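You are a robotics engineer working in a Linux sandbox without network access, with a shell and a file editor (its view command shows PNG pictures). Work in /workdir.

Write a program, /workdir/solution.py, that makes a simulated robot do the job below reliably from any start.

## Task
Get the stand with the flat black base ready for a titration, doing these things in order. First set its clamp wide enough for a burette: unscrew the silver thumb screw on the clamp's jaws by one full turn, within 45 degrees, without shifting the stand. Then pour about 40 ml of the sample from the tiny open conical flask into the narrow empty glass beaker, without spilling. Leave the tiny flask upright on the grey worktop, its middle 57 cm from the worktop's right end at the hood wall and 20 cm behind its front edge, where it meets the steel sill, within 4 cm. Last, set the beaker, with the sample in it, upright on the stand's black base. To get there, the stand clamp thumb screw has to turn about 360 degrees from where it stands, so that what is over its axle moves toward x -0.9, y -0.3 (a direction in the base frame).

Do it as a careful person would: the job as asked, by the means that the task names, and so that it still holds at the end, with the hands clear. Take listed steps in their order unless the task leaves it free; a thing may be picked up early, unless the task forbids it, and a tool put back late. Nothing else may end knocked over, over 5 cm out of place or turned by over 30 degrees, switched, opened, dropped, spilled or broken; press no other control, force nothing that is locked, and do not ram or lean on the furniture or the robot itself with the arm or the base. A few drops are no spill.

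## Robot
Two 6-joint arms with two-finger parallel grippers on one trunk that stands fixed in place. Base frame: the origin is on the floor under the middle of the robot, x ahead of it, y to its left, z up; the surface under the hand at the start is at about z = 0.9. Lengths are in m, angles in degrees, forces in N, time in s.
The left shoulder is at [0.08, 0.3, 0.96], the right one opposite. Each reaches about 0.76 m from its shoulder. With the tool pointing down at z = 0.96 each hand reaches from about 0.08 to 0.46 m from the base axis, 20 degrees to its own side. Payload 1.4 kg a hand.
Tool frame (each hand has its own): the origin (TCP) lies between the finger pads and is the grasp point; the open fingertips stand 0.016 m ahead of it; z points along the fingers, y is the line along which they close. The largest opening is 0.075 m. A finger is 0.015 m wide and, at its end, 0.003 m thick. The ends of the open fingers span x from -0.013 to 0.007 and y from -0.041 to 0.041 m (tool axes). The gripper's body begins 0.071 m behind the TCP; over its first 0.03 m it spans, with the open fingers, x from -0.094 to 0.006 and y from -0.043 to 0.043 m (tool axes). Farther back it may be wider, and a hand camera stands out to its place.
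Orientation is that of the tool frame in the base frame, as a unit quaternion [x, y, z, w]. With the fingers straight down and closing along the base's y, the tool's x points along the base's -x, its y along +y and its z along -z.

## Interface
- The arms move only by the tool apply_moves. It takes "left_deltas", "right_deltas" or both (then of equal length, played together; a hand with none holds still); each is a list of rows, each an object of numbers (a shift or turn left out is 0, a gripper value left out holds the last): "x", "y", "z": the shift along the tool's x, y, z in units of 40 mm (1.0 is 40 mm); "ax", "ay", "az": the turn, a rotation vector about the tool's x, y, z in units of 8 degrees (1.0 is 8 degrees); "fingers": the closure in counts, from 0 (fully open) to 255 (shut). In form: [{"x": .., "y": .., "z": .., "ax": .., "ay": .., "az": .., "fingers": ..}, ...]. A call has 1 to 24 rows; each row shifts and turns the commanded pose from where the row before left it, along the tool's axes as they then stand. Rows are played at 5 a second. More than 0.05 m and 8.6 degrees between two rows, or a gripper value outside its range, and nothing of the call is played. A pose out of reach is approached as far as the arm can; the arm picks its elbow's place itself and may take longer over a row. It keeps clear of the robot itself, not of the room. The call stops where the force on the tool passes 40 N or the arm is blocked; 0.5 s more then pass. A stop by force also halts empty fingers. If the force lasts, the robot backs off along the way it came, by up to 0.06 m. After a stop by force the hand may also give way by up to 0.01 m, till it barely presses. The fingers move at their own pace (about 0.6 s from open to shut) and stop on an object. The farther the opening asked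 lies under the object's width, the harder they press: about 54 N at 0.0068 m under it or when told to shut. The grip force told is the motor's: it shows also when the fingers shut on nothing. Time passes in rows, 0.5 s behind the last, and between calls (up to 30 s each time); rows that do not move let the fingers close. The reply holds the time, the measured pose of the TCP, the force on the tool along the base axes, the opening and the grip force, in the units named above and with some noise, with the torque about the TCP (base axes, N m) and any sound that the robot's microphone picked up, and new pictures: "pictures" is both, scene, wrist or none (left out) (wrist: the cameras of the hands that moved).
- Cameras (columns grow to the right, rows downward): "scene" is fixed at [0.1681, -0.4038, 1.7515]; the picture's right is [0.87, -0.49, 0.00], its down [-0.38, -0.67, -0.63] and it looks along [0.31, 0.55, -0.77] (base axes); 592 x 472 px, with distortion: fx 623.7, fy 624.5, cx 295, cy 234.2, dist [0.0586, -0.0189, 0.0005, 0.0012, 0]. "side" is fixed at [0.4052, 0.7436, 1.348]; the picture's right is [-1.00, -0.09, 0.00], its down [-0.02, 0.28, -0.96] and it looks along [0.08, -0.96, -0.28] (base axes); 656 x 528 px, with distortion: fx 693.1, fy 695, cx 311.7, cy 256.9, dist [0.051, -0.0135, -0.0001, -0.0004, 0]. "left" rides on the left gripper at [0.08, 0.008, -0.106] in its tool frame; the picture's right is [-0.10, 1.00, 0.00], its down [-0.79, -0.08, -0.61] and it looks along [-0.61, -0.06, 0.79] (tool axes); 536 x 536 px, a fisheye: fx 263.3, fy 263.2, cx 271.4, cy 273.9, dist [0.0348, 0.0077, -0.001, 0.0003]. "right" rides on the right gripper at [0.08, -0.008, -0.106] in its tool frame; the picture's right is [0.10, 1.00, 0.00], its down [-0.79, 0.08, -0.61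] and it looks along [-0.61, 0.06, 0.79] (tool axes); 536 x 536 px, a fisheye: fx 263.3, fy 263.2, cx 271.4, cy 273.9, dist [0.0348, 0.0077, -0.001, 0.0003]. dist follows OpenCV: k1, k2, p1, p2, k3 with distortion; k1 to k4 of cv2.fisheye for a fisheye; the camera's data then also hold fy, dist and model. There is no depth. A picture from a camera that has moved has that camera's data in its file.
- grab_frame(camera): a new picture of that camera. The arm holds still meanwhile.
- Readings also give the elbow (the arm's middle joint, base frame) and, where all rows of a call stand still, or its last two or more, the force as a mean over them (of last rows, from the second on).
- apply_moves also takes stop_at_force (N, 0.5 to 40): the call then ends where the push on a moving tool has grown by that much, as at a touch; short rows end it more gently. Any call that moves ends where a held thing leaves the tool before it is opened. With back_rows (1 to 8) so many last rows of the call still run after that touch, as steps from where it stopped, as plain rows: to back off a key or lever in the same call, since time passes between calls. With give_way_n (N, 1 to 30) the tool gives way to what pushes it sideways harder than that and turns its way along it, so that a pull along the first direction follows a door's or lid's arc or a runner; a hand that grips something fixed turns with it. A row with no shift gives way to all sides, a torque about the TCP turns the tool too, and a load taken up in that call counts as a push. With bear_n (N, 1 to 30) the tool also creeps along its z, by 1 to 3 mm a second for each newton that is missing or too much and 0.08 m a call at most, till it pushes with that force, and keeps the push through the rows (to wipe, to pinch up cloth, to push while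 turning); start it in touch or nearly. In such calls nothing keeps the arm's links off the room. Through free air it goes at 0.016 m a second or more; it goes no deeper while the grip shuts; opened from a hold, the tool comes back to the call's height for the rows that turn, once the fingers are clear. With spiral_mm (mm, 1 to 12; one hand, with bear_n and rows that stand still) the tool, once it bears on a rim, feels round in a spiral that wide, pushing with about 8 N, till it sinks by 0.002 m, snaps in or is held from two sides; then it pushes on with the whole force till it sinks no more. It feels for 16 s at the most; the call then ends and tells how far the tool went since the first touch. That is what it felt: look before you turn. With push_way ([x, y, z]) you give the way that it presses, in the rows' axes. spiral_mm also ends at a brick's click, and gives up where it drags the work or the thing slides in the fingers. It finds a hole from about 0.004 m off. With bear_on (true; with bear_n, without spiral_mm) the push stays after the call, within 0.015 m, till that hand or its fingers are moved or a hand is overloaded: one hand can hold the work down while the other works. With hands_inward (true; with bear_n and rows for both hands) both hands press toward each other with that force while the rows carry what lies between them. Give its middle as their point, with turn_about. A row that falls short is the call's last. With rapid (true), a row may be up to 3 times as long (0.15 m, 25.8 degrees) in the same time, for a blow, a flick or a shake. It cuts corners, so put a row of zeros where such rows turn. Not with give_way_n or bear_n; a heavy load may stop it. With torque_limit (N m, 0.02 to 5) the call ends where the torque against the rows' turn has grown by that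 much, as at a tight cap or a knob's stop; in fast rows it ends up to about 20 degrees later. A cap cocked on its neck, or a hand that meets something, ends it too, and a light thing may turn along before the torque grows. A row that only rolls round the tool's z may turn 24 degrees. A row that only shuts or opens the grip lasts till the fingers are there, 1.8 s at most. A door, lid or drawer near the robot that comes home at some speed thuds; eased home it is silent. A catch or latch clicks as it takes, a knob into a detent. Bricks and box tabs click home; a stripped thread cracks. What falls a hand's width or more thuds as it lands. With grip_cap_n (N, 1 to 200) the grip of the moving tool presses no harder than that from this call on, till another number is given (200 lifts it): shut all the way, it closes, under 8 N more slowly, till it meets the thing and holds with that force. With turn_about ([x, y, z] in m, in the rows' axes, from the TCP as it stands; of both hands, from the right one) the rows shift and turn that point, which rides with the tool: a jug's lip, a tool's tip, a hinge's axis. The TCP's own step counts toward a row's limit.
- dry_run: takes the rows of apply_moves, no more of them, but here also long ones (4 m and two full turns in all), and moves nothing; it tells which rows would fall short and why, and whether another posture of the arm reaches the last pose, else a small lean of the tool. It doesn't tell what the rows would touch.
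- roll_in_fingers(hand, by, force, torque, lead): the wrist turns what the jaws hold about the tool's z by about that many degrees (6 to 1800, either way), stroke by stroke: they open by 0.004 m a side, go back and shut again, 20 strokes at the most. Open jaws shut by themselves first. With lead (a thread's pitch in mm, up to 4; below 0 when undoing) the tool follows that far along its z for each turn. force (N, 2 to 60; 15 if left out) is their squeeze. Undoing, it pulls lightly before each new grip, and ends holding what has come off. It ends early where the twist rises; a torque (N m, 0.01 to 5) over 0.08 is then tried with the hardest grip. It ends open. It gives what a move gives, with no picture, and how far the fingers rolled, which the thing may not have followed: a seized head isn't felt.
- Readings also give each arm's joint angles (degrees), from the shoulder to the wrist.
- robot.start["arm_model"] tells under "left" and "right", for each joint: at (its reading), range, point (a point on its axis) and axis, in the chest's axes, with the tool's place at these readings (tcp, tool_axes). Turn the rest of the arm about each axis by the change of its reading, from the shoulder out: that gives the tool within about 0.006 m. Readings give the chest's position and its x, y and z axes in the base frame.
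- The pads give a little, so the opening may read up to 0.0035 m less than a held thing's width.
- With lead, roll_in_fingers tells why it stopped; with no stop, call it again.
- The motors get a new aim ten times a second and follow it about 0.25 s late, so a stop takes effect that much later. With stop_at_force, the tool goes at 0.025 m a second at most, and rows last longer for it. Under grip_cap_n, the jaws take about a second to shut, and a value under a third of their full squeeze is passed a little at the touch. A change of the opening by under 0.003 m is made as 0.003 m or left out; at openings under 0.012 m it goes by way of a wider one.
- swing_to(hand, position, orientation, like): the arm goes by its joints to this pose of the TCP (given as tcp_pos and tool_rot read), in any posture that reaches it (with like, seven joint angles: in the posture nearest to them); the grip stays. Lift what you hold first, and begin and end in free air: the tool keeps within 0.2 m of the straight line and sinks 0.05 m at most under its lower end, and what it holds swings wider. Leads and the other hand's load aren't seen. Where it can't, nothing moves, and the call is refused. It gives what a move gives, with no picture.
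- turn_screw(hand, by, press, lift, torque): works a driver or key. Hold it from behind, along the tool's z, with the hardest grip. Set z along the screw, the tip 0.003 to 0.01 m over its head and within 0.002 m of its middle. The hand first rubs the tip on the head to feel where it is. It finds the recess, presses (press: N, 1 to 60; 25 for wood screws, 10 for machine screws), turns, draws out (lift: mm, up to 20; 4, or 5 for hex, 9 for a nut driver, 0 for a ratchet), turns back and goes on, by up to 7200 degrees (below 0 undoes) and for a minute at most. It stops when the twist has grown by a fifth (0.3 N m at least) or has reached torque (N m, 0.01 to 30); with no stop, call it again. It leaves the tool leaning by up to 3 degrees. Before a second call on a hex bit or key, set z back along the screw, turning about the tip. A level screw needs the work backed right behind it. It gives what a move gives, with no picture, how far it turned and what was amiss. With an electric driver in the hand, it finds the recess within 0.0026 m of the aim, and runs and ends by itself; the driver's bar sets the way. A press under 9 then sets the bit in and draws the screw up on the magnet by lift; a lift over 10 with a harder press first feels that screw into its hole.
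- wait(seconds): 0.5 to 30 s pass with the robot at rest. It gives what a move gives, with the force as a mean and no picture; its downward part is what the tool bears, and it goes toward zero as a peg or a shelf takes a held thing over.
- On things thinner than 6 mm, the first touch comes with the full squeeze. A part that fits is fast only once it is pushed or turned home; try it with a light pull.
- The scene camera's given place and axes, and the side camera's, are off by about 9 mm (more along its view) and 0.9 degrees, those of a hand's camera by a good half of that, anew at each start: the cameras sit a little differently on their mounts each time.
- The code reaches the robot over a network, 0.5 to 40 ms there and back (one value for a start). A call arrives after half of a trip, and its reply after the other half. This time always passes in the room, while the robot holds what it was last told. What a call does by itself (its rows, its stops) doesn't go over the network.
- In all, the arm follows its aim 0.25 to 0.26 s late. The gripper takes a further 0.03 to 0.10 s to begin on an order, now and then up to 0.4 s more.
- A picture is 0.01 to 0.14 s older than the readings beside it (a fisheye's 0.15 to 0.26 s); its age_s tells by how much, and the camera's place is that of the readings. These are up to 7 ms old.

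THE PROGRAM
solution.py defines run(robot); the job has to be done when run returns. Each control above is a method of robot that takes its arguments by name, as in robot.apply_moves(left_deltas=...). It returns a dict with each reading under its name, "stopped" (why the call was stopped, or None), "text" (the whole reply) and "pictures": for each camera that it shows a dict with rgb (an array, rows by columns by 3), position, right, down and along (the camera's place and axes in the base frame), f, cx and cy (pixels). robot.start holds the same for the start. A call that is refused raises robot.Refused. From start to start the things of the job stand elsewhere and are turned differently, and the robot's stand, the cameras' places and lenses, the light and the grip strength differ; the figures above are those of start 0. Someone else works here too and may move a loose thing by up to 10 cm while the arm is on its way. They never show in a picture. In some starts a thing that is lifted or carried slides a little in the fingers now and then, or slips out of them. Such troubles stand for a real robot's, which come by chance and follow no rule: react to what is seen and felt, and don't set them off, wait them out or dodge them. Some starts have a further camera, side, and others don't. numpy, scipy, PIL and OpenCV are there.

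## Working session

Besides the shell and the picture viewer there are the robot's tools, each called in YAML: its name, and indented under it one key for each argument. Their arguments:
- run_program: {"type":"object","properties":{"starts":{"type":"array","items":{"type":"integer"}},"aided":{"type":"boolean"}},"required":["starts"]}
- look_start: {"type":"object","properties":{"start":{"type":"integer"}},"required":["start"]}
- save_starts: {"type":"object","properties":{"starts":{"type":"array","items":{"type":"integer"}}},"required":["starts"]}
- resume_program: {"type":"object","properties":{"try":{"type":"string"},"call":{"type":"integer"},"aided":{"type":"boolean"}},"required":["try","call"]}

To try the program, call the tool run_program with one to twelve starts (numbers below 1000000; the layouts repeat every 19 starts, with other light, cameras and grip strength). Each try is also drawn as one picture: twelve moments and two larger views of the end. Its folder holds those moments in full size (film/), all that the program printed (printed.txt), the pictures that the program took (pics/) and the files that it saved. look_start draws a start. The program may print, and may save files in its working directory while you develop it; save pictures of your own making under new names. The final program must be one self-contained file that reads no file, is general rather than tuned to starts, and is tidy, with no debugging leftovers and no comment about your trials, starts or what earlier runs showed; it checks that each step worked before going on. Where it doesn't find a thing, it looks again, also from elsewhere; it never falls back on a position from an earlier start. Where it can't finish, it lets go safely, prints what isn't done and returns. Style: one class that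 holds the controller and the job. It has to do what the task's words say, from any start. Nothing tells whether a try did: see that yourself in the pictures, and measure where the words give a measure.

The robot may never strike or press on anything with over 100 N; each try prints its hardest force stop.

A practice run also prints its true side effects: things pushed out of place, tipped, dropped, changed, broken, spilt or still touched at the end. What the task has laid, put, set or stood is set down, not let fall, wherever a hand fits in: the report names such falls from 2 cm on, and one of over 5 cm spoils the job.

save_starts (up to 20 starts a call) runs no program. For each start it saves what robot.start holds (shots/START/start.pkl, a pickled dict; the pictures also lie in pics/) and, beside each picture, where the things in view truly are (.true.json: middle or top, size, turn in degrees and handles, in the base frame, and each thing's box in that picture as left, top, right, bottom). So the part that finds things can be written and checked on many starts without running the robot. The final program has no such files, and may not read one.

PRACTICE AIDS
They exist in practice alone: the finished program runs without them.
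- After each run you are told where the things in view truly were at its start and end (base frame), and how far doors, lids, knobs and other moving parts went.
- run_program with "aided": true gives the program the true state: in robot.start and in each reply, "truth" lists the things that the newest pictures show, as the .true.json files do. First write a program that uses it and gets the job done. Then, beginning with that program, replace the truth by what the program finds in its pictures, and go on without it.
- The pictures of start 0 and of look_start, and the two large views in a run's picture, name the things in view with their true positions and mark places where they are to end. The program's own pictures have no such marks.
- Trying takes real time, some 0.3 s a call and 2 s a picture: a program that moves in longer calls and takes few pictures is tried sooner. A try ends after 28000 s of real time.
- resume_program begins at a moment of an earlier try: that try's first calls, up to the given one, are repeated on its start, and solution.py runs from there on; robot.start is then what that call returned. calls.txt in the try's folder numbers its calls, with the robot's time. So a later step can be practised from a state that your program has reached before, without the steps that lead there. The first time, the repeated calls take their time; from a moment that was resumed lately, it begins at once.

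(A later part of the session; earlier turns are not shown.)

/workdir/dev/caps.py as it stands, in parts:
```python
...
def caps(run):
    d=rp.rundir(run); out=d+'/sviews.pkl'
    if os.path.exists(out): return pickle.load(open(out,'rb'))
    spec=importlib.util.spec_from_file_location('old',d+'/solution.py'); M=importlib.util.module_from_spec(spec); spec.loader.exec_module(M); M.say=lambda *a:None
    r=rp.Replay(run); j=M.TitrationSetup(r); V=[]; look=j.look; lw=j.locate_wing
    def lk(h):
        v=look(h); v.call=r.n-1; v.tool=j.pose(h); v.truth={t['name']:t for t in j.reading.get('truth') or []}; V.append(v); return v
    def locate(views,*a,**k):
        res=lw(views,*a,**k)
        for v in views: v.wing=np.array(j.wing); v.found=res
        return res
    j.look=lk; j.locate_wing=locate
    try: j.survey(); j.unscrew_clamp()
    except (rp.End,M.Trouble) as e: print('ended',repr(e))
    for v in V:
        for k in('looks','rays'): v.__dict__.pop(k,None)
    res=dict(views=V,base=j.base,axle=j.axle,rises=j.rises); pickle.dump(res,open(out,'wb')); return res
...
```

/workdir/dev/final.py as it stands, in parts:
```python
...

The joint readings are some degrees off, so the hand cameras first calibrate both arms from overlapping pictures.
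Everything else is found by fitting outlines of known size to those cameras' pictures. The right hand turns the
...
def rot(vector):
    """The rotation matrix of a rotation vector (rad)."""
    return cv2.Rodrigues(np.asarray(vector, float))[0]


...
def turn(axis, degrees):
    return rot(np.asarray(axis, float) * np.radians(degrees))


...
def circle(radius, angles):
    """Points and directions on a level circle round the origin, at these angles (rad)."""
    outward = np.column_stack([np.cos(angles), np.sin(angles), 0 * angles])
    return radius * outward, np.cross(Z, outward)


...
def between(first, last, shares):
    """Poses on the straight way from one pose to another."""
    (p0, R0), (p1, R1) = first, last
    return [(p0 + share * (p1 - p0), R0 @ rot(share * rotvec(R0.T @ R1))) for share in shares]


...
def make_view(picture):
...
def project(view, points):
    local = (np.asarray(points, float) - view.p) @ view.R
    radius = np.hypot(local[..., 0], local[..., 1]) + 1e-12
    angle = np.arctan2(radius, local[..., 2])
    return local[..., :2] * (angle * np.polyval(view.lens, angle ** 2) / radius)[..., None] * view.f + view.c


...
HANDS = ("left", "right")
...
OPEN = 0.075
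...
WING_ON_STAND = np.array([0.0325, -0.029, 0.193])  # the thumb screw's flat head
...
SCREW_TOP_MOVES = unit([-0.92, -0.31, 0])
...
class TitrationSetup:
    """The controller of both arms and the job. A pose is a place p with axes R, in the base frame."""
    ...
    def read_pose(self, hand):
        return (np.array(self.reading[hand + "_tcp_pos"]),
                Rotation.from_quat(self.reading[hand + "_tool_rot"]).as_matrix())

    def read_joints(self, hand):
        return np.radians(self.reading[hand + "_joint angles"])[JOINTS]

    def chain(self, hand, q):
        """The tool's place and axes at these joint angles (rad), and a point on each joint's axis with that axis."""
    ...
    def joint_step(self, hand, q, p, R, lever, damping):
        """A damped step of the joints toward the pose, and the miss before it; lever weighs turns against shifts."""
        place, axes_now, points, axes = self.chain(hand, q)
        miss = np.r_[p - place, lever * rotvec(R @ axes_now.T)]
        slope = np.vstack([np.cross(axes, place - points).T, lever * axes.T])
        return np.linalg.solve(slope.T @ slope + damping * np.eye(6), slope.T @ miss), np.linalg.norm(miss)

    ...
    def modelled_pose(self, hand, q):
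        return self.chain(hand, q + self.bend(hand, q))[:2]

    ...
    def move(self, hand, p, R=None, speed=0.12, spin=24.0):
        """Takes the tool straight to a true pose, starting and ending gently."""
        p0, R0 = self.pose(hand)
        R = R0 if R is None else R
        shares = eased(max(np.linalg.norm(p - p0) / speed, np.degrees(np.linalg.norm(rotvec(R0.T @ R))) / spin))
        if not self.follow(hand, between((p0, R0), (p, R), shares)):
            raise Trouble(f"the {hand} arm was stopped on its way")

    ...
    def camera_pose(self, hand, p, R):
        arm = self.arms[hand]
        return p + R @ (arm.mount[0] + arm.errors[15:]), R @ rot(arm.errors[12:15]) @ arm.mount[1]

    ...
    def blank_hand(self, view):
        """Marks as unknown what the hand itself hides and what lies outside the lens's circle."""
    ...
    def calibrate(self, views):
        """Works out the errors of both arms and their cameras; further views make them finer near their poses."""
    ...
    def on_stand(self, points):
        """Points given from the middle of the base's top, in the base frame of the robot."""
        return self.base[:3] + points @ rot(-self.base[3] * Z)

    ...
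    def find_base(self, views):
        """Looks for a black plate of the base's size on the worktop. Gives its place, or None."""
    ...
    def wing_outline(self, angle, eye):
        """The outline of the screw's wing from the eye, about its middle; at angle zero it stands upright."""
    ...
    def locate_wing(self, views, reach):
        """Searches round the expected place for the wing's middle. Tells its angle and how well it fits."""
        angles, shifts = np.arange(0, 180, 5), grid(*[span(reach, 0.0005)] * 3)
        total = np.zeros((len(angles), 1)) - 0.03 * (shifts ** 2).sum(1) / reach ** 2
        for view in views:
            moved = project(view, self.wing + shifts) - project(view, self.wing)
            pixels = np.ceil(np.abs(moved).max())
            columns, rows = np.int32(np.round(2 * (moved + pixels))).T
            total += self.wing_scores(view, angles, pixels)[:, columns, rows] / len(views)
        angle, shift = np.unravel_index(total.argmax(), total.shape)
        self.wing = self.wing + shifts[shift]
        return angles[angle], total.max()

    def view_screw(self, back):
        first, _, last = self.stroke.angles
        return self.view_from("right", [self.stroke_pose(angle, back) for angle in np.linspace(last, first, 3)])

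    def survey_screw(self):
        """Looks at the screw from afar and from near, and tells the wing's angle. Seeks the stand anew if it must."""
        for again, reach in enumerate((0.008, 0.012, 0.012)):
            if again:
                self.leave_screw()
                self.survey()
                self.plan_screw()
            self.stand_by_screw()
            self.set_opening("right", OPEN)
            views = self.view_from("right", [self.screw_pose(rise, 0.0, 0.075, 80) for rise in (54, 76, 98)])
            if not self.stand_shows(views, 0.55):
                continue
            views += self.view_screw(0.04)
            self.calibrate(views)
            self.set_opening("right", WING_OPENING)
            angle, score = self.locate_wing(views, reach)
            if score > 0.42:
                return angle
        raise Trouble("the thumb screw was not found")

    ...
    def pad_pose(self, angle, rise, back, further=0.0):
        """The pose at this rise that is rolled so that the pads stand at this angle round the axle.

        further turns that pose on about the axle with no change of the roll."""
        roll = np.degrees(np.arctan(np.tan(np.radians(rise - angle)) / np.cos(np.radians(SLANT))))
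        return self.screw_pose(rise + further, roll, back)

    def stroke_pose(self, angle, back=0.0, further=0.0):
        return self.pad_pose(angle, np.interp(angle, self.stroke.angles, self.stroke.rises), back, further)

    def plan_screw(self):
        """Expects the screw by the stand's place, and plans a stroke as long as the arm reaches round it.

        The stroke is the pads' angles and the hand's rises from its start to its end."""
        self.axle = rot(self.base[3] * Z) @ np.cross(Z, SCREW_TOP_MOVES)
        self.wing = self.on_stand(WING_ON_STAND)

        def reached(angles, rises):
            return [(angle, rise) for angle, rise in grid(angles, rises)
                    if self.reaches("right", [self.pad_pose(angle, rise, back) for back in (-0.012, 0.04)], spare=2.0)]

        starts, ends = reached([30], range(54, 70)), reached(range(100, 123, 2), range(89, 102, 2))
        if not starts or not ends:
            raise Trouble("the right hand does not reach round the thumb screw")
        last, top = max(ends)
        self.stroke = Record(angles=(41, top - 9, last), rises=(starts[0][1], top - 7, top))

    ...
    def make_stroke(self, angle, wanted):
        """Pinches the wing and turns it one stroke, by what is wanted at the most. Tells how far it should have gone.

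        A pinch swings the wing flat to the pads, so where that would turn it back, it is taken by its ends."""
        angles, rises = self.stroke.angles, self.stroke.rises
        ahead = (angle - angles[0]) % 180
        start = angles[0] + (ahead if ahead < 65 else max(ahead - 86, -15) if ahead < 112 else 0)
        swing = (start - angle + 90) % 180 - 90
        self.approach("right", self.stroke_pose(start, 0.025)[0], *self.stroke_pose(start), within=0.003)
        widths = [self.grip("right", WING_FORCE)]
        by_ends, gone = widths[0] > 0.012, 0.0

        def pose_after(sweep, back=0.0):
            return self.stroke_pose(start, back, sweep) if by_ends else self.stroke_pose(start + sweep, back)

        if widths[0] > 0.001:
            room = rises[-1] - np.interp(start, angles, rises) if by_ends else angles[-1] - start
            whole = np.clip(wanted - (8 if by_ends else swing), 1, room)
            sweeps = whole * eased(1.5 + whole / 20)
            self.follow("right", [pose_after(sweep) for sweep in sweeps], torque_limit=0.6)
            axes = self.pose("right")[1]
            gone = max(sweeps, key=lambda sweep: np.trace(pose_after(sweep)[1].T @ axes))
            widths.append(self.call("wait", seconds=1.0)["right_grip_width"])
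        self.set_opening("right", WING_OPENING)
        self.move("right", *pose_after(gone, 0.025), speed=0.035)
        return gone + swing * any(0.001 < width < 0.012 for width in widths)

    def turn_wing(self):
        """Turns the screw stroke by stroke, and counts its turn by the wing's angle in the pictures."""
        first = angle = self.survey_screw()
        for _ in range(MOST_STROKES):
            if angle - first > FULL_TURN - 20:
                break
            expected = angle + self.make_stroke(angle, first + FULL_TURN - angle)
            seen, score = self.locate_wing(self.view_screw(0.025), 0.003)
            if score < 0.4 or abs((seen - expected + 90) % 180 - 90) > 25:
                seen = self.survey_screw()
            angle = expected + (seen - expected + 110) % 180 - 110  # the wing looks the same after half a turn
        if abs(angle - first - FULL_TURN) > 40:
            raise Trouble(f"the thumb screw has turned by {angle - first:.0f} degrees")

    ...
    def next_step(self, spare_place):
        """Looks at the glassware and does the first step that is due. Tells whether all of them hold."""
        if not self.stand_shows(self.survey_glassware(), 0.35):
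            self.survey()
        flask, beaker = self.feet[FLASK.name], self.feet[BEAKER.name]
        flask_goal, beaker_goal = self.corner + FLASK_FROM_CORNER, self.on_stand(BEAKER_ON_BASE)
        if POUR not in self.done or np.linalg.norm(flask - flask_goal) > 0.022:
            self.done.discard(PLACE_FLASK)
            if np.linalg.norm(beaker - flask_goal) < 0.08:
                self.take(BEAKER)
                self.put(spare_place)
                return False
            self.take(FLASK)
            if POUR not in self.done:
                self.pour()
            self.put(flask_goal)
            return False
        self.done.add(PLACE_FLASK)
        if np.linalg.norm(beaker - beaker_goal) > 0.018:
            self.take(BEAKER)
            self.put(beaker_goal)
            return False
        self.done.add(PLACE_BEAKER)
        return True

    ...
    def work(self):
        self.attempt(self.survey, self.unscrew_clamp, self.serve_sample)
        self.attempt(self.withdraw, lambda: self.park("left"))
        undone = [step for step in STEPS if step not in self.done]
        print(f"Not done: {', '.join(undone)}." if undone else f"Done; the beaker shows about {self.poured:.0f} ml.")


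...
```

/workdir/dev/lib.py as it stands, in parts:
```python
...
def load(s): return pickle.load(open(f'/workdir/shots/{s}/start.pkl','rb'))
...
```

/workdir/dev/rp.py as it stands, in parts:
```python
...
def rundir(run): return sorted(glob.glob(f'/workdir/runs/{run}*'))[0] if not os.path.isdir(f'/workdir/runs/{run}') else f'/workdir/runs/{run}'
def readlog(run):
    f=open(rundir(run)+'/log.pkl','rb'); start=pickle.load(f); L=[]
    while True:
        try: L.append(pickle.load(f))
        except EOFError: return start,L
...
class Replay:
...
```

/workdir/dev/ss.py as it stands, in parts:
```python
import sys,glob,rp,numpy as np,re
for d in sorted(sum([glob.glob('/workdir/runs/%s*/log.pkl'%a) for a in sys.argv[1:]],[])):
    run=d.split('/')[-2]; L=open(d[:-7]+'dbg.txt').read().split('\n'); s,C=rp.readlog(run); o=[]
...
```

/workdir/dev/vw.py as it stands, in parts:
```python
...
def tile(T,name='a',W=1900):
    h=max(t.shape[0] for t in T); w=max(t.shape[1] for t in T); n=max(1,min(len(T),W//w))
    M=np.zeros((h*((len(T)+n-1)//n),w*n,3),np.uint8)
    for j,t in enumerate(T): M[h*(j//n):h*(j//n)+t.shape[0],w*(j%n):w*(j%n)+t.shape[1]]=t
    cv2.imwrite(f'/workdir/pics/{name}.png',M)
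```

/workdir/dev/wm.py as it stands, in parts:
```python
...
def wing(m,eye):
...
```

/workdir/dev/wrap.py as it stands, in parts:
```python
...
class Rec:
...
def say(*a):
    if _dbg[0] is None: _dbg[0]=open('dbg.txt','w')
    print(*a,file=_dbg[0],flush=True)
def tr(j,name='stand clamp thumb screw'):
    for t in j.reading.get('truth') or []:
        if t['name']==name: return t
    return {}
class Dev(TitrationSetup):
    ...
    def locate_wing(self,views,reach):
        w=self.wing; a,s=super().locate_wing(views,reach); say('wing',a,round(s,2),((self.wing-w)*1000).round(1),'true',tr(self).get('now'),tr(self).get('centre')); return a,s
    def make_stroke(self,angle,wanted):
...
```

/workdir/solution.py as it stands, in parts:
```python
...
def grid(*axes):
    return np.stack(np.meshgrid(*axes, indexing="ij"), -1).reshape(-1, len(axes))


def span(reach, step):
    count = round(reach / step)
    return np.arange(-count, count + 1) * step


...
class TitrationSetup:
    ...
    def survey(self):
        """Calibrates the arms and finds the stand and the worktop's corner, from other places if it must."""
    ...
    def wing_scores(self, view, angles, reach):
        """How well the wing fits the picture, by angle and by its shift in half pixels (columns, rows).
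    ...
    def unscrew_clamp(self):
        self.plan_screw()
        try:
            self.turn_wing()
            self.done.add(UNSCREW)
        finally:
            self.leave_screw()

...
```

```bash
cd /workdir/dev; export OMP_NUM_THREADS=1; cat > off.py <<'E'
# rebuild the hand views of a run without a log from its pics; ref = a logged run of the same start or a start.pkl
import sys,glob,json,pickle,os,importlib,cv2,numpy as np,rp,final as F
from final import *
from types import SimpleNamespace as NS
np.set_printoptions(precision=4,suppress=True,linewidth=200)
def tile(T,name='a',W=1900):
    h=max(t.shape[0] for t in T); w=max(t.shape[1] for t in T); n=max(1,min(len(T),W//w))
    M=np.zeros((h*((len(T)+n-1)//n),w*n,3),np.uint8)
    for j,t in enumerate(T): M[h*(j//n):h*(j//n)+t.shape[0],w*(j%n):w*(j%n)+t.shape[1]]=t
    cv2.imwrite(f'/workdir/pics/{name}.png',M)
def crop(v,P,scale,size=(310,300),pts=None,gain=1,label='',up=True):
    c=project(v,P); u=project(v,np.asarray(P)+0.001*Z)-c; ang=np.degrees(np.arctan2(u[0],-u[1])) if up else 0
    M=cv2.getRotationMatrix2D(tuple(map(float,c)),ang,scale); M[:,2]+=np.array(size)/2-c
    im=cv2.warpAffine(np.ascontiguousarray(v.rgb[...,::-1]),M,size,flags=cv2.INTER_CUBIC); im=(255*(im/255)**(1/gain)).astype(np.uint8)
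    for k,Q in enumerate([] if pts is None else pts if isinstance(pts,list) else [pts]):
        for u in project(v,Q).reshape(-1,2): cv2.circle(im,tuple(np.round(M@[*u,1]).astype(int)),1,[(0,0,255),(0,255,0),(255,0,255)][k%3],-1)
    cv2.putText(im,label,(3,14),0,0.45,(0,255,255),1)
    return im
class Off:
    def __init__(s,run,start):
        s.j=j=TitrationSetup(NS(start=start)); s.files=[f for f in sorted(glob.glob(rp.rundir(run)+'/pics/*.png')) if not os.path.basename(f).startswith('000')]; s.n=0
        s.mount={}; s.q={h:j.read_joints(h) for h in HANDS}
        for h in HANDS:
            v=make_view(start['pictures'][h]); p,R=j.read_pose(h); s.mount[h]=(np.round(R.T@(v.p-p),3),R.T@v.R)
    def look(s,opening=OPEN):
        f=s.files[s.n]; s.n+=1; j=s.j; h=f.split('_')[-1][:-4]; d=json.load(open(f[:-4]+'.json')); d['rgb']=cv2.imread(f)[...,::-1]
        v=make_view(d); R=v.R@s.mount[h][1].T; p=v.p-R@s.mount[h][0]; q=s.q[h]
        for p_,R_ in between(j.chain(h,q)[:2],(p,R),np.linspace(.2,1,5)):
            for _ in range(30): q=q+j.joint_step(h,q,p_,R_,0.2,1e-3)[0]
        s.q[h]=v.q=q; v.hand,v.opening,v.mount,v.call=h,opening,s.mount[h],int(os.path.basename(f)[:3])
        if j.calibrated: v.p,v.R=j.camera_pose(h,*j.modelled_pose(h,q)); j.blank_hand(v)
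        return v
E
cat > t75.py <<'E'
from off import *
o=Off('024_start207',rp.readlog('025_start207')[0]); j=o.j
V=[o.look() for _ in range(16)]; j.calibrate(V); j.base=j.find_base(V); j.axle=rot(j.base[3]*Z)@np.cross(Z,SCREW_TOP_MOVES); j.wing=j.on_stand(WING_ON_STAND)
V=[o.look() for _ in range(6)]; j.calibrate(V); print(j.locate_wing(V,0.008)); w0=j.wing.copy(); T=[]; G=[]
while o.n<len(o.files):
    V=[o.look(0.03) for _ in range(3)]; a,s=j.locate_wing(V,0.003); print(V[0].call,a,round(s,2),((j.wing-w0)*1000).round(1)); G.append(V)
    T.append([crop(v,w0,3,(200,170),j.wing+j.wing_outline(a,v.p)[0],1.3,f'{v.call} {a}') for v in V])
pickle.dump((j.axle,w0,G),open('t75.pkl','wb'))
tile(sum(T[:12],[]),W=1800)
E
python3 t75.py
```

```text
(np.int64(160), np.float64(0.5830380687117577))
104 120 0.56 [-2.   1.5  2. ]
126 0 0.56 [0.  0.5 1. ]
146 120 0.56 [-1.   1.5  3.5]
166 105 0.61 [-3.  2.  5.]
187 105 0.62 [-5.5  1.5  5.5]
206 95 0.62 [-7.5  1.   4.5]
224 100 0.64 [-9.5  0.5  3.5]
243 95 0.68 [-10.    0.    3.5]
261 95 0.63 [-9.   0.   3.5]
280 95 0.65 [-9.  0.  4.]
298 100 0.66 [-9.5  0.   3.5]
316 95 0.66 [-8.5  0.   4. ]
334 95 0.66 [-9.  -1.   3.5]
352 105 0.64 [-7. -1.  5.]
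375 100 0.68 [-6.  -0.5  4.5]
393 100 0.6 [-3.  -0.5  5. ]
```

View /workdir/pics/a.png

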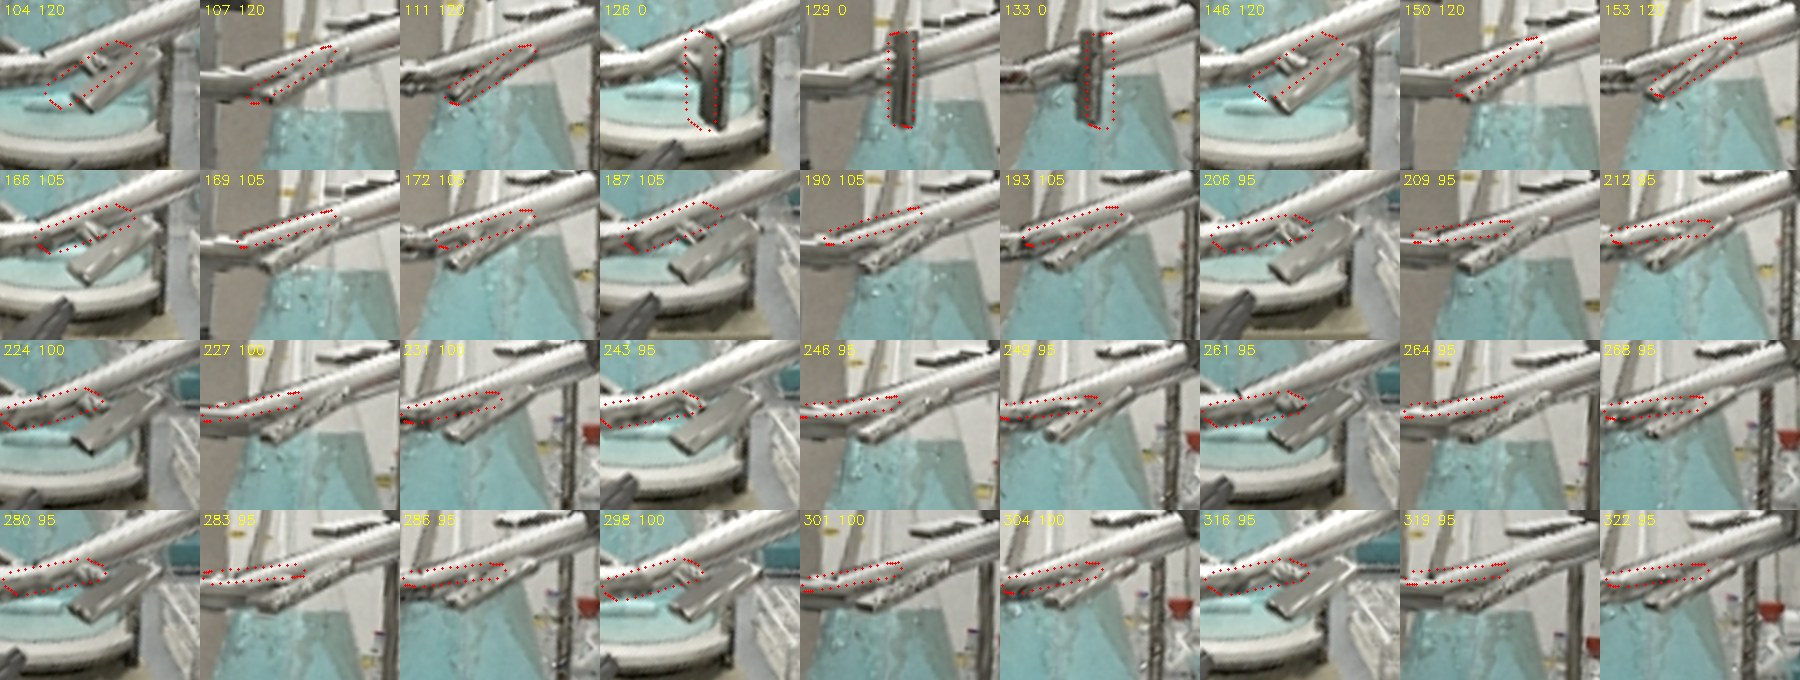

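```bash
cd /workdir/dev; export OMP_NUM_THREADS=1; cat > t76.py <<'E'
from off import *
import time
o=Off('024_start207',rp.readlog('025_start207')[0]); j=o.j
V=[o.look() for _ in range(16)]; j.calibrate(V); j.base=j.find_base(V); j.axle=rot(j.base[3]*Z)@np.cross(Z,SCREW_TOP_MOVES); j.wing=j.on_stand(WING_ON_STAND)
V=[o.look() for _ in range(6)]; j.calibrate(V); print(j.locate_wing(V,0.008)); w0=j.wing.copy(); T=[]
T+=[crop(v,w0,3,(200,170),w0+j.wing_outline(160,v.p)[0],1.3,f'{v.call}') for v in V]+[np.zeros((170,200,3),np.uint8)]*3
for true in (120,0,120,120,120):
    V=[o.look(0.03) for _ in range(3)]
    T+=[crop(v,w0,3,(200,170),w0+j.wing_outline(true,v.p)[0],1.3,f'{v.call} model') for v in V]
    for v in V: v.grey=v.rgb.astype(np.float32).mean(2)
    t=time.time(); j.calibrate(V); j.wing=w0; a,s=j.locate_wing(V,0.003); print(V[0].call,a,round(s,2),((j.wing-w0)*1000).round(1),round(time.time()-t,1))
    T+=[crop(v,w0,3,(200,170),w0+j.wing_outline(true,v.p)[0],1.3,f'{v.call} calib') for v in V]
    T+=[crop(v,w0,3,(200,170),j.wing+j.wing_outline(a,v.p)[0],1.3,f'{v.call} fit {a}') for v in V]
tile(T,W=1800)
E
python3 t76.py
```

```text
(np.int64(160), np.float64(0.5830380687117577))
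104 120 0.63 [ 0.5 -0.5  1.5] 2.4
126 0 0.63 [0.  0.  0.5] 2.6
146 120 0.59 [0.5 0.  0.5] 2.9
166 115 0.6 [ 0.  -1.   0.5] 3.0
187 120 0.63 [0.5 0.  0. ] 3.2
```

View /workdir/pics/a.png

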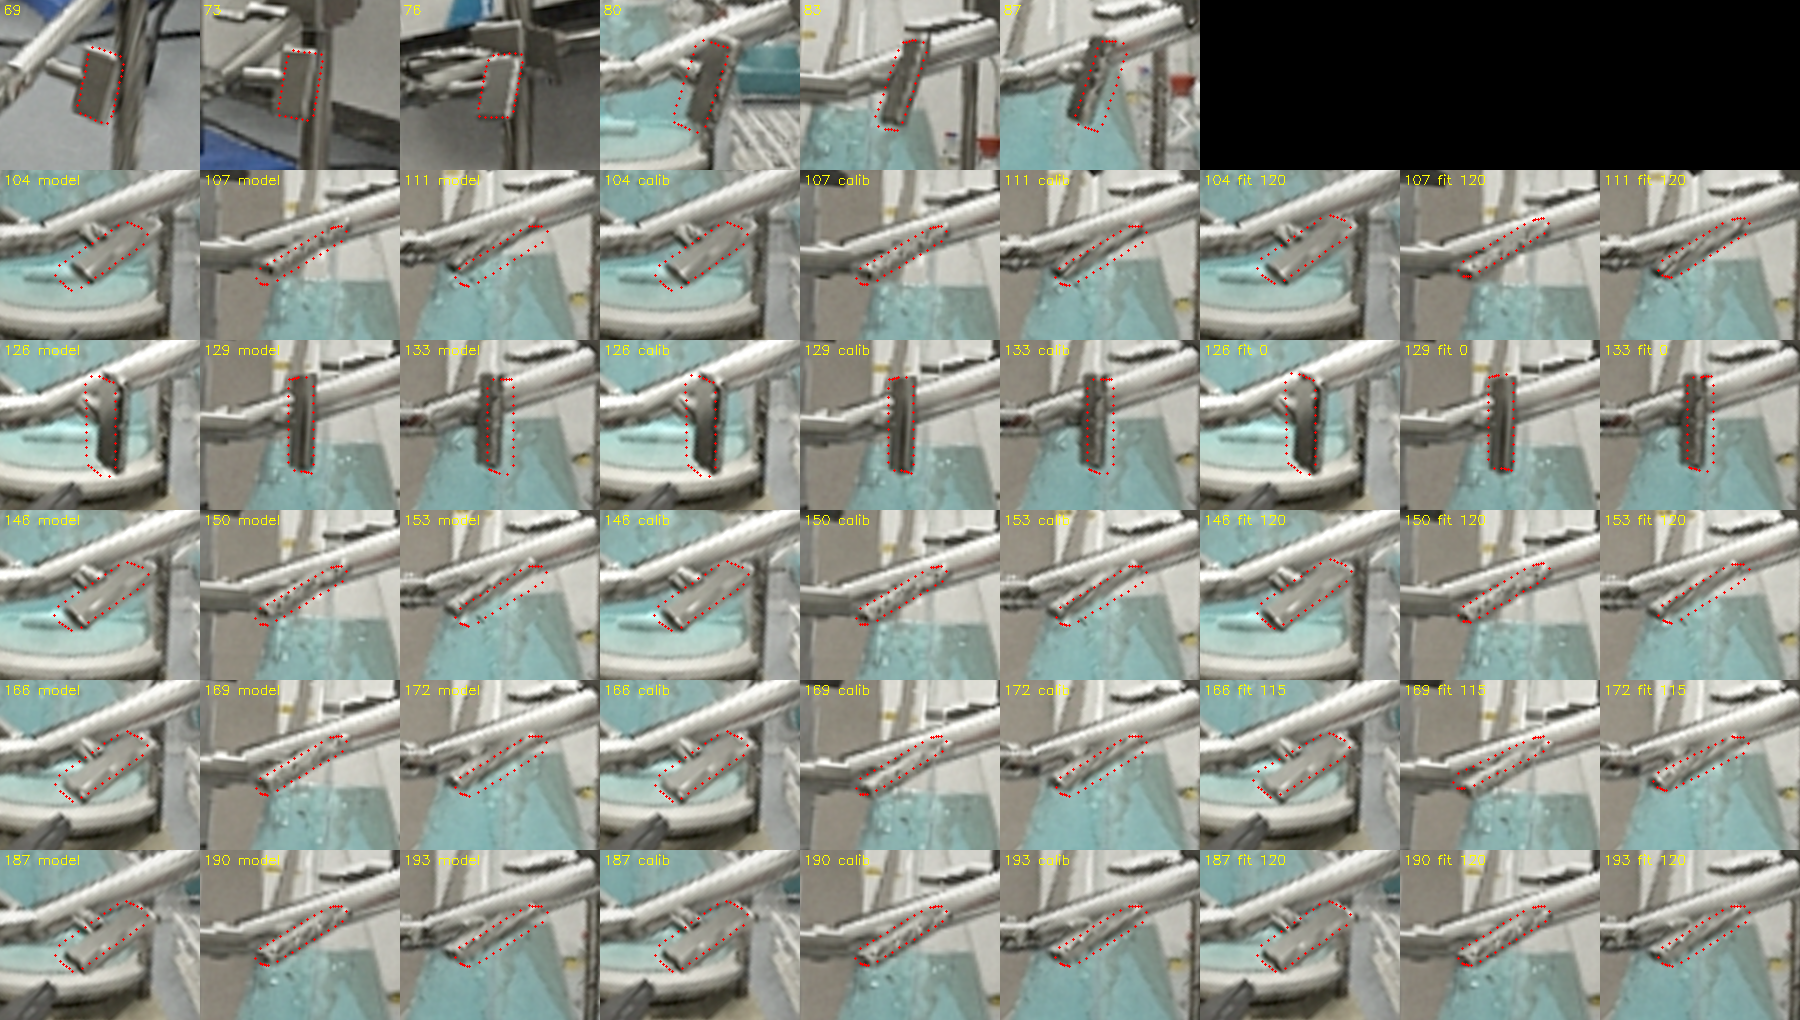

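```bash
cd /workdir/dev; export OMP_NUM_THREADS=1; cat > t77.py <<'E'
# collect (axle, surveyed wing, triples, true angle) from logged runs
import sys,glob,pickle,importlib.util,numpy as np,rp
from types import SimpleNamespace as NS
out=[]
for d in sorted(sum([glob.glob('/workdir/runs/%s*/log.pkl'%a) for a in sys.argv[2:]],[])):
    run=d.split('/')[-2]; spec=importlib.util.spec_from_file_location('old',rp.rundir(run)+'/solution.py'); M=importlib.util.module_from_spec(spec); spec.loader.exec_module(M); M.say=lambda *a:None
    r=rp.Replay(run); j=M.TitrationSetup(r); lw=j.locate_wing; S={}
    def f(views,reach):
        a,s=lw(views,reach); t=M.tr(j).get('now')
        if len(views)>3: S['w']=j.wing.copy()
        else: out.append((run,j.axle,S['w'],[NS(grey=v.grey,rgb=v.rgb,p=v.p,R=v.R,f=v.f,c=v.c,lens=getattr(v,'lens',None) or [*v.k[3::-1],1]) for v in views],a if t is None else (160+t)%180))
        return a,s
    j.locate_wing=f
    try: j.survey(); j.unscrew_clamp()
    except BaseException as e: print(run,repr(e))
pickle.dump(out,open(sys.argv[1],'wb')); print(len(out))
E
(python3 t77.py w1.pkl 022 025 > c1.out 2>&1 &); python3 t77.py w2.pkl 023; sleep 25; cat c1.out
cat > t78.py <<'E'
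from off import *
D=pickle.load(open('w1.pkl','rb'))+pickle.load(open('w2.pkl','rb')); ax,w0,G=pickle.load(open('t75.pkl','rb'))
D+=[('024_207',ax,w0,V,t) for V,t in zip(G[:8],(120,0,120,120,120,120,120,120))]
j=TitrationSetup.__new__(TitrationSetup); angles=np.arange(0,180,5)
for reach,pen in ((0.003,0.03),(0.002,0.03),(0.0015,0.03),(0.001,0.03),(0.003,0.15),(0.0005,0)):
    res=[]
    for run,j.axle,j.wing,V,true in D:
        shifts=grid(*[span(reach,0.0005)]*3); total=np.zeros((36,1))-pen*(shifts**2).sum(1)/reach**2
        for v in V:
            mv=project(v,j.wing+shifts)-project(v,j.wing); px=np.ceil(np.abs(mv).max()); c,r=np.int32(np.round(2*(mv+px))).T; total+=j.wing_scores(v,angles,px)[:,c,r]/len(V)
        s=total.max(1); e=np.abs((angles-true+90)%180-90); res.append((s[e<=10].max()-s[e>12].max(),e[s.argmax()],s.max()))
    res=np.array(res); print(reach,pen,len(res),'margins',np.sort(res[:,0])[:6].round(3),'med',np.median(res[:,0]).round(3),'err',np.sort(res[:,1])[-4:].round(),'score',np.sort(res[:,2])[:3].round(2))
E
python3 t78.py
```

```text
27
29
0.003 0.03 64 margins [0.023 0.031 0.031 0.037 0.046 0.048] med 0.123 err [4. 4. 5. 5.] score [0.49 0.53 0.53]
0.002 0.03 64 margins [0.004 0.019 0.023 0.029 0.05  0.054] med 0.128 err [4. 5. 5. 5.] score [0.48 0.52 0.52]
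0.0015 0.03 64 margins [-0.002  0.004  0.026  0.029  0.043  0.043] med 0.13 err [ 5.  5.  5. 15.] score [0.48 0.51 0.51]
0.001 0.03 64 margins [-0.026 -0.01   0.019  0.019  0.022  0.025] med 0.127 err [ 5.  5. 15. 15.] score [0.46 0.46 0.47]
0.003 0.15 64 margins [0.002 0.003 0.025 0.031 0.039 0.039] med 0.137 err [5. 5. 5. 5.] score [0.48 0.51 0.51]
0.0005 0 64 margins [-0.03  -0.026 -0.022 -0.021 -0.019 -0.017] med 0.12 err [15. 15. 15. 20.] score [0.43 0.43 0.45]
```

```bash
cd /workdir/dev; export OMP_NUM_THREADS=1; grep -h pinched ../runs/02[023]*/dbg.txt | awk '{printf "%s ", $5*1000}'; echo; grep -h "  turned" ../runs/02[023]*/dbg.txt | awk '{printf "%s ", $5*1000}'; echo; cp final.py v23/final24.py; python3 - <<'E'
s=open('final.py').read()
def rep(a,b):
    global s
    assert s.count(a)==1,a
    s=s.replace(a,b)
rep('''        """Searches round the expected place for the wing's middle. Tells its angle and how well it fits."""''',
    '''        """Searches round the expected place for the wing. Gives its middle, its angle and how well it fits."""''')
rep('''        self.wing = self.wing + shifts[shift]
        return angles[angle], total.max()''','''        return self.wing + shifts[shift], angles[angle], total.max()''')
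rep('''            angle, score = self.locate_wing(views, reach)
            if score > 0.42:
                return angle''','''            middle, angle, score = self.locate_wing(views, reach)
            if score > 0.42:
                self.wing = middle
                return angle''')
rep('''    def stroke_pose(self, angle, back=0.0, further=0.0):
        return self.pad_pose(angle, np.interp(angle, self.stroke.angles, self.stroke.rises), back, further)''',
'''    def stroke_pose(self, angle, back=0.0, further=0.0):
        rise = np.interp(angle, self.stroke.angles, self.stroke.rises)
        return self.pad_pose(angle, rise, back - self.stroke.deeper, further)''')
rep('''rises=(starts[0][1], top - 7, top))''','''rises=(starts[0][1], top - 7, top), deeper=0.0)''')
rep('''        self.move("right", *pose_after(gone, 0.025), speed=0.035)
''','''        self.move("right", *pose_after(gone, 0.025), speed=0.035)
        if min(widths) <= 0.001:  # the fingertips missed the wing or lost it
            self.stroke.deeper = min(self.stroke.deeper + 0.002, 0.004)
''')
rep('''            seen, score = self.locate_wing(self.view_screw(0.025), 0.003)
            if score < 0.4 or abs((seen - expected + 90) % 180 - 90) > 25:
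''','''            _, seen, score = self.locate_wing(self.view_screw(0.025), 0.003)
            if expected < angle + 5 or score < 0.4 or abs((seen - expected + 90) % 180 - 90) > 25:
''')
open('final.py','w').write(s)
w=open('wrap.py').read()
w=w.replace("w=self.wing; a,s=super().locate_wing(views,reach); say('wing',a,round(s,2),((self.wing-w)*1000).round(1)","m,a,s=super().locate_wing(views,reach); say('wing',a,round(s,2),((m-self.wing)*1000).round(1)").replace("tr(self).get('centre')); return a,s","tr(self).get('centre')); return m,a,s")
open('wrap.py','w').write(w)
E
awk 'length>120{print FILENAME": "FNR": "length}' final.py; cat final.py wrap.py > ../solution.py; python3 -m py_compile ../solution.py
```

```text
6.1 21.7 17.5 5.2 21.5 19.2 5.8 21.8 4.6 21.8 6 21.6 6 21.9 19.8 4.6 21.8 19.4 5.8 21.4 3.9 21.3 4.5 21.3 4.5 21.1 4.6 21.1 6.1 21.2 5.5 21.2 19.2 5.1 21.2 5.5 20.5 4.8 21 4.5 21.1 5.3 21.3 4.5 21.3 4.8 20.8 15.7 4.2 21.1 5.8 21.2 5.8 21.2 4.2 21 5.1 20.7 5.7 21.1 4.4 20.7 20.2 18.9 3.8 21.3 4.3 20.3 4.6 21.2 4.2 21.2 
6.5 21.7 6.1 6.9 20.5 19.2 5 21.8 4.8 21.8 4.6 21.6 4.6 21.6 4.5 5.1 21.3 19.5 6.1 21.6 4.8 21 5.3 21.3 5.1 21 5.4 21.1 7 20.9 5.5 20.9 4.4 7.2 21.2 5.5 20.5 5.6 21 5.6 20.6 5.6 21.1 5.6 21.3 5.1 20.8 4.8 4.8 20.8 6.5 21.2 5.4 21.2 5.1 20.7 5.1 20.7 5.3 21.1 5.5 20.5 20.2 4.3 5.7 21.1 5.4 20.3 5.4 21.2 5 21.1 
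```

```bash
cd /workdir/dev; cat > inj.py <<'E'
class Inj(Dev):
    n=0
    def unscrew_clamp(self):
        self.base=self.base+[-0.03,-0.03,0,0]; super().unscrew_clamp()
    def survey(self):
        say('SURVEY',self.reading['t']); super().survey()
    def survey_screw(self):
        a=super().survey_screw(); self.n+=1
        if self.n==1: self.wing=self.wing+0.008*(turn(self.axle,54)@Z)
        return a
def run(robot):
    Inj(Rec(robot)).work()
E
cat final.py wrap.py inj.py > ../solution.py; python3 -m py_compile ../solution.py
```

```text
(no output)
```

run_program:
  starts: [207,216]
  aided: true

```text
start 207: the program ran to its end; ended at 395 s after 238 calls; force stops 0; side effects: none; picture: runs/026_start207/film.png
truly, at the start (base frame, m): stand clamp thumb screw middle [0.557, -0.092, 1.11], turned to 0.0 degrees (shut 0.0, open 720.0); tiny conical flask middle [0.5, 0.162, 0.953], turned 173.0 degrees; narrow beaker middle [0.442, 0.062, 0.941], turned -109.0 degrees; hood worktop middle [0.725, 0.905, 0.885], turned -90.0 degrees; retort stand base top [0.517, -0.087, 0.919], turned -90.0 degrees; pliers middle [0.471, -0.341, 0.907], turned 173.0 degrees; spare hose middle [0.427, -0.26, 0.892]; pliers handle middle [0.457, -0.368, 0.907], turned to -0.0 degrees (shut 0.0, open 24.0); funnel adaptor middle [0.58, -0.329, 1.059], turned -90.0 degrees; filter flask middle [0.58, -0.321, 0.975], turned -90.0 degrees; funnel clamp middle [0.58, -0.366, 1.09], turned -90.0 degrees; white wipe middle [0.492, -0.436, 0.901], its own corners [[0.436, -0.409, 0.901], [0.439, -0.409, 0.902], [0.548, -0.412, 0.902], [0.545, -0.412, 0.901]], 55% lying open; filter cake middle [0.58, -0.322, 1.146], turned -47.0 degrees; filter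 funnel middle [0.58, -0.322, 1.167], turned -62.0 degrees; pump plug middle [0.291, -0.505, 0.985], turned -117.0 degrees; spout cap middle [0.615, -0.414, 1.032], turned -172.0 degrees
truly, at the end (base frame, m): stand clamp thumb screw middle [0.557, -0.092, 1.11], turned to 357.6 degrees (shut 0.0, open 720.0); tiny conical flask middle [0.5, 0.162, 0.953], turned 173.0 degrees; narrow beaker middle [0.442, 0.062, 0.941], turned -109.0 degrees; hood worktop middle [0.725, 0.905, 0.885], turned -90.0 degrees; retort stand base top [0.518, -0.087, 0.919], turned -90.0 degrees; cold water valve middle [0.28, -0.501, 1.135], turned to 180.0 degrees (shut 0.0, open 180.0); air valve middle [0.28, -0.501, 1.209], turned to -0.0 degrees (shut 0.0, open 180.0); heat knob middle [0.429, 0.335, 0.966], turned to 0.0 degrees (shut 0.0, open 270.0); stir knob middle [0.429, 0.24, 0.966], turned to 90.0 degrees (shut 0.0, open 270.0); pump plug middle [0.291, -0.505, 0.985], turned -117.0 degrees; nitrogen valve middle [0.28, -0.501, 1.279], turned to -0.0 degrees (shut 0.0, open 180.0); spare hose middle [0.427, -0.26, 0.892]; pliers middle [0.471, -0.341, 0.907], turned 173.0 degrees; pliers handle middle [0.457, -0.368, 0.907], turned to -0.0 degrees (shut 0.0, open 24.0); large flask middle [0.548, 0.29, 1.101], turned -104.0 degrees; thermometer middle [0.548, 0.286, 1.166], turned -135.0 degrees
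truly, parts that move: stand clamp thumb screw turns from 0 (shut) to 720 (open) degrees: 0 at the start, 0 to 357.6 on the way, 357.6 at the end; pliers handle turns from 0 (shut) to 24 (open) degrees: -0 at the start, -0 to -0 on the way, -0 at the end; cold water valve turns from 0 (shut) to 180 (open) degrees: 180 at the start, 180 to 180 on the way, 180 at the end; air valve turns from 0 (shut) to 180 (open) degrees: -0 at the start, -0 to -0 on the way, -0 at the end; heat knob turns from 0 (shut) to 270 (open) degrees: 0 at the start, 0 to 0 on the way, 0 at the end; stir knob turns from 0 (shut) to 270 (open) degrees: 90 at the start, 90 to 90 on the way, 90 at the end; stand clamp jaw turns from 0 (shut) to 55 (open) degrees: 0.1 at the start, 0.1 to 0.1 on the way, 0.1 at the end; hotplate power switch turns from -11 (shut) to 11 (open) degrees: 11 at the start, 11 to 11 on the way, 11 at the end
Not done: pouring the sample, placing the flask, placing the beaker.

start 216: the program ran to its end; ended at 389 s after 234 calls; force stops 0; side effects: none; picture: runs/026_start216/film.png
truly, at the start (base frame, m): stand clamp thumb screw middle [0.557, -0.092, 1.11], turned to 0.0 degrees (shut 0.0, open 720.0); tiny conical flask middle [0.491, 0.16, 0.953], turned -14.0 degrees; narrow beaker middle [0.503, 0.057, 0.941], turned 112.0 degrees; hood worktop middle [0.725, 0.905, 0.885], turned -90.0 degrees; retort stand base top [0.517, -0.087, 0.919], turned -90.0 degrees; heat knob middle [0.429, 0.335, 0.966], turned to 0.0 degrees (shut 0.0, open 270.0); pliers middle [0.471, -0.341, 0.907], turned 173.0 degrees; spare hose middle [0.427, -0.26, 0.892]; stir knob middle [0.429, 0.24, 0.966], turned to 90.0 degrees (shut 0.0, open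 270.0); pliers handle middle [0.457, -0.368, 0.907], turned to -0.0 degrees (shut 0.0, open 24.0); funnel adaptor middle [0.58, -0.329, 1.059], turned -90.0 degrees; filter flask middle [0.58, -0.321, 0.975], turned -90.0 degrees; funnel clamp middle [0.58, -0.366, 1.09], turned -90.0 degrees; white wipe middle [0.492, -0.436, 0.901], its own corners [[0.436, -0.409, 0.901], [0.439, -0.409, 0.902], [0.548, -0.412, 0.902], [0.545, -0.412, 0.901]], 55% lying open; filter funnel middle [0.58, -0.322, 1.167], turned -62.0 degrees; hotplate stirrer middle [0.513, 0.288, 1.15], turned -90.0 degrees
truly, at the end (base frame, m): stand clamp thumb screw middle [0.558, -0.092, 1.11], turned to 364.6 degrees (shut 0.0, open 720.0); tiny conical flask middle [0.491, 0.16, 0.953], turned -14.0 degrees; narrow beaker middle [0.503, 0.057, 0.941], turned 112.0 degrees; hood worktop middle [0.725, 0.905, 0.885], turned -90.0 degrees; retort stand base top [0.518, -0.087, 0.919], turned -90.0 degrees; cold water valve middle [0.28, -0.501, 1.135], turned to 180.0 degrees (shut 0.0, open 180.0); air valve middle [0.28, -0.501, 1.209], turned to -0.0 degrees (shut 0.0, open 180.0); heat knob middle [0.429, 0.335, 0.966], turned to 0.0 degrees (shut 0.0, open 270.0); stir knob middle [0.429, 0.24, 0.966], turned to 90.0 degrees (shut 0.0, open 270.0); pump plug middle [0.291, -0.505, 0.985], turned -117.0 degrees; nitrogen valve middle [0.28, -0.501, 1.279], turned to -0.0 degrees (shut 0.0, open 180.0); large flask middle [0.548, 0.29, 1.101], turned -104.0 degrees; spare hose middle [0.427, -0.26, 0.892]; thermometer middle [0.548, 0.286, 1.166], turned -135.0 degrees; pliers middle [0.471, -0.341, 0.907], turned 173.0 degrees; pliers handle middle [0.457, -0.368, 0.907], turned to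 -0.0 degrees (shut 0.0, open 24.0)
truly, parts that move: stand clamp thumb screw turns from 0 (shut) to 720 (open) degrees: 0 at the start, 0 to 364.6 on the way, 364.6 at the end; heat knob turns from 0 (shut) to 270 (open) degrees: 0 at the start, 0 to 0 on the way, 0 at the end; stir knob turns from 0 (shut) to 270 (open) degrees: 90 at the start, 90 to 90 on the way, 90 at the end; pliers handle turns from 0 (shut) to 24 (open) degrees: -0 at the start, -0 to -0 on the way, -0 at the end; cold water valve turns from 0 (shut) to 180 (open) degrees: 180 at the start, 180 to 180 on the way, 180 at the end; air valve turns from 0 (shut) to 180 (open) degrees: -0 at the start, -0 to -0 on the way, -0 at the end; stand clamp jaw turns from 0 (shut) to 55 (open) degrees: 0.1 at the start, 0.1 to 0.1 on the way, 0.1 at the end; hotplate power switch turns from -11 (shut) to 11 (open) degrees: 11 at the start, 11 to 11 on the way, 11 at the end
Not done: pouring the sample, placing the flask, placing the beaker.
```

```bash
cd /workdir/dev; cp final.py ../solution.py; for s in 207 216; do cut -c1-110 ../runs/026_start$s/dbg.txt | grep -v -E "^stroke|miss" | awk '{$1=$1};1' | paste -sd'|'; echo; done
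```

```text
SURVEY 0.0|SURVEY 105.2|wing 160 0.65 [ 0.5 -0.5 -0.5] true 0.0 [0.557, -0.092, 1.11]|STROKE angle 160 wanted 360.0 call 139|grip 0.0037 15.5|follow 28 True None 0.0045 [-4.6, -0.6, -0.3] [-1.9 6.9 -3.5]|gone 141.0|wing 95 0.63 [-3. 0.5 -0.5] true 140.8 [0.558, -0.091, 1.11]|wing 120 0.63 [ 6.5 2. -3.5] true 140.8 [0.558, -0.091, 1.11]|STROKE angle 300.0 wanted 220.0 call 178|grip 0.021 12.1|follow 20 True None 0.0208 [2.1, 1.4, 2.1] [ 3.9 0.4 -2. ]|gone 47.0|wing 175 0.63 [ 1. -0.5 0. ] true 193.4 [0.558, -0.091, 1.11]|STROKE angle 355.0 wanted 165.0 call 195|grip 0.0043 13.2|follow 28 True None 0.005 [-2.2, 0.6, 2.7] [ 4. 2. -1.3]|gone 126.7|wing 120 0.6 [ 1. -0.5 0. ] true 320.7 [0.557, -0.092, 1.11]|STROKE angle 480.0 wanted 40.0 call 217|grip 0.0215 11.8|follow 16 True None 0.0213 [2.7, 0.9, 1.5] [2.4 0.1 1. ]|gone 32.0|wing 155 0.64 [ 1. -0.5 0. ] true 357.6 [0.557, -0.092, 1.11]

SURVEY 0.0|SURVEY 103.1|wing 160 0.65 [-1.5 -2. 0. ] true 0.0 [0.557, -0.092, 1.11]|STROKE angle 160 wanted 360.0 call 139|grip 0.004 10.3|follow 28 True None 0.005 [-6.5, -1.9, 0.0] [-3.5 6. -2.2]|gone 141.0|wing 95 0.57 [-3. 0.5 -1. ] true 140.4 [0.557, -0.092, 1.11]|wing 120 0.63 [ 6. 3. -3.] true 140.4 [0.557, -0.092, 1.11]|STROKE angle 300.0 wanted 220.0 call 178|grip 0.0212 14.1|follow 20 True None 0.0212 [-1.6, 0.2, 1.3] [ 2. 0.7 -1.2]|gone 47.0|wing 175 0.66 [ 1. -1. -0.5] true 193.3 [0.557, -0.092, 1.11]|STROKE angle 355.0 wanted 165.0 call 195|grip 0.0058 10.6|follow 28 True None 0.0065 [-3.2, -0.7, 0.8] [ 2.3 0.5 -1.8]|gone 126.7|wing 120 0.64 [ 0.5 0. -0.5] true 320.8 [0.558, -0.092, 1.11]|STROKE angle 480.0 wanted 40.0 call 213|grip 0.0212 13.6|follow 16 True None 0.0212 [-0.2, -0.4, 2.4] [ 1.3 0.9 -1.2]|gone 32.0|wing 165 0.69 [ 1. 0.5 -1. ] true 364.6 [0.558, -0.092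, 1.11]
```

```bash
cd /workdir/dev; sed -i 's/% 180 - 90) > 25:/% 180 - 90) > 20:/; s/np.linalg.norm(flask - flask_goal) > 0.022/np.linalg.norm(flask - flask_goal) > 0.02/' final.py; diff v23/final24.py final.py | grep -c '^>' ; cp final.py ../solution.py; python3 -m py_compile ../solution.py; md5sum ../solution.py
```

```text
12
2dcb788405a9350f376143f4c1c4da85  ../solution.py
```

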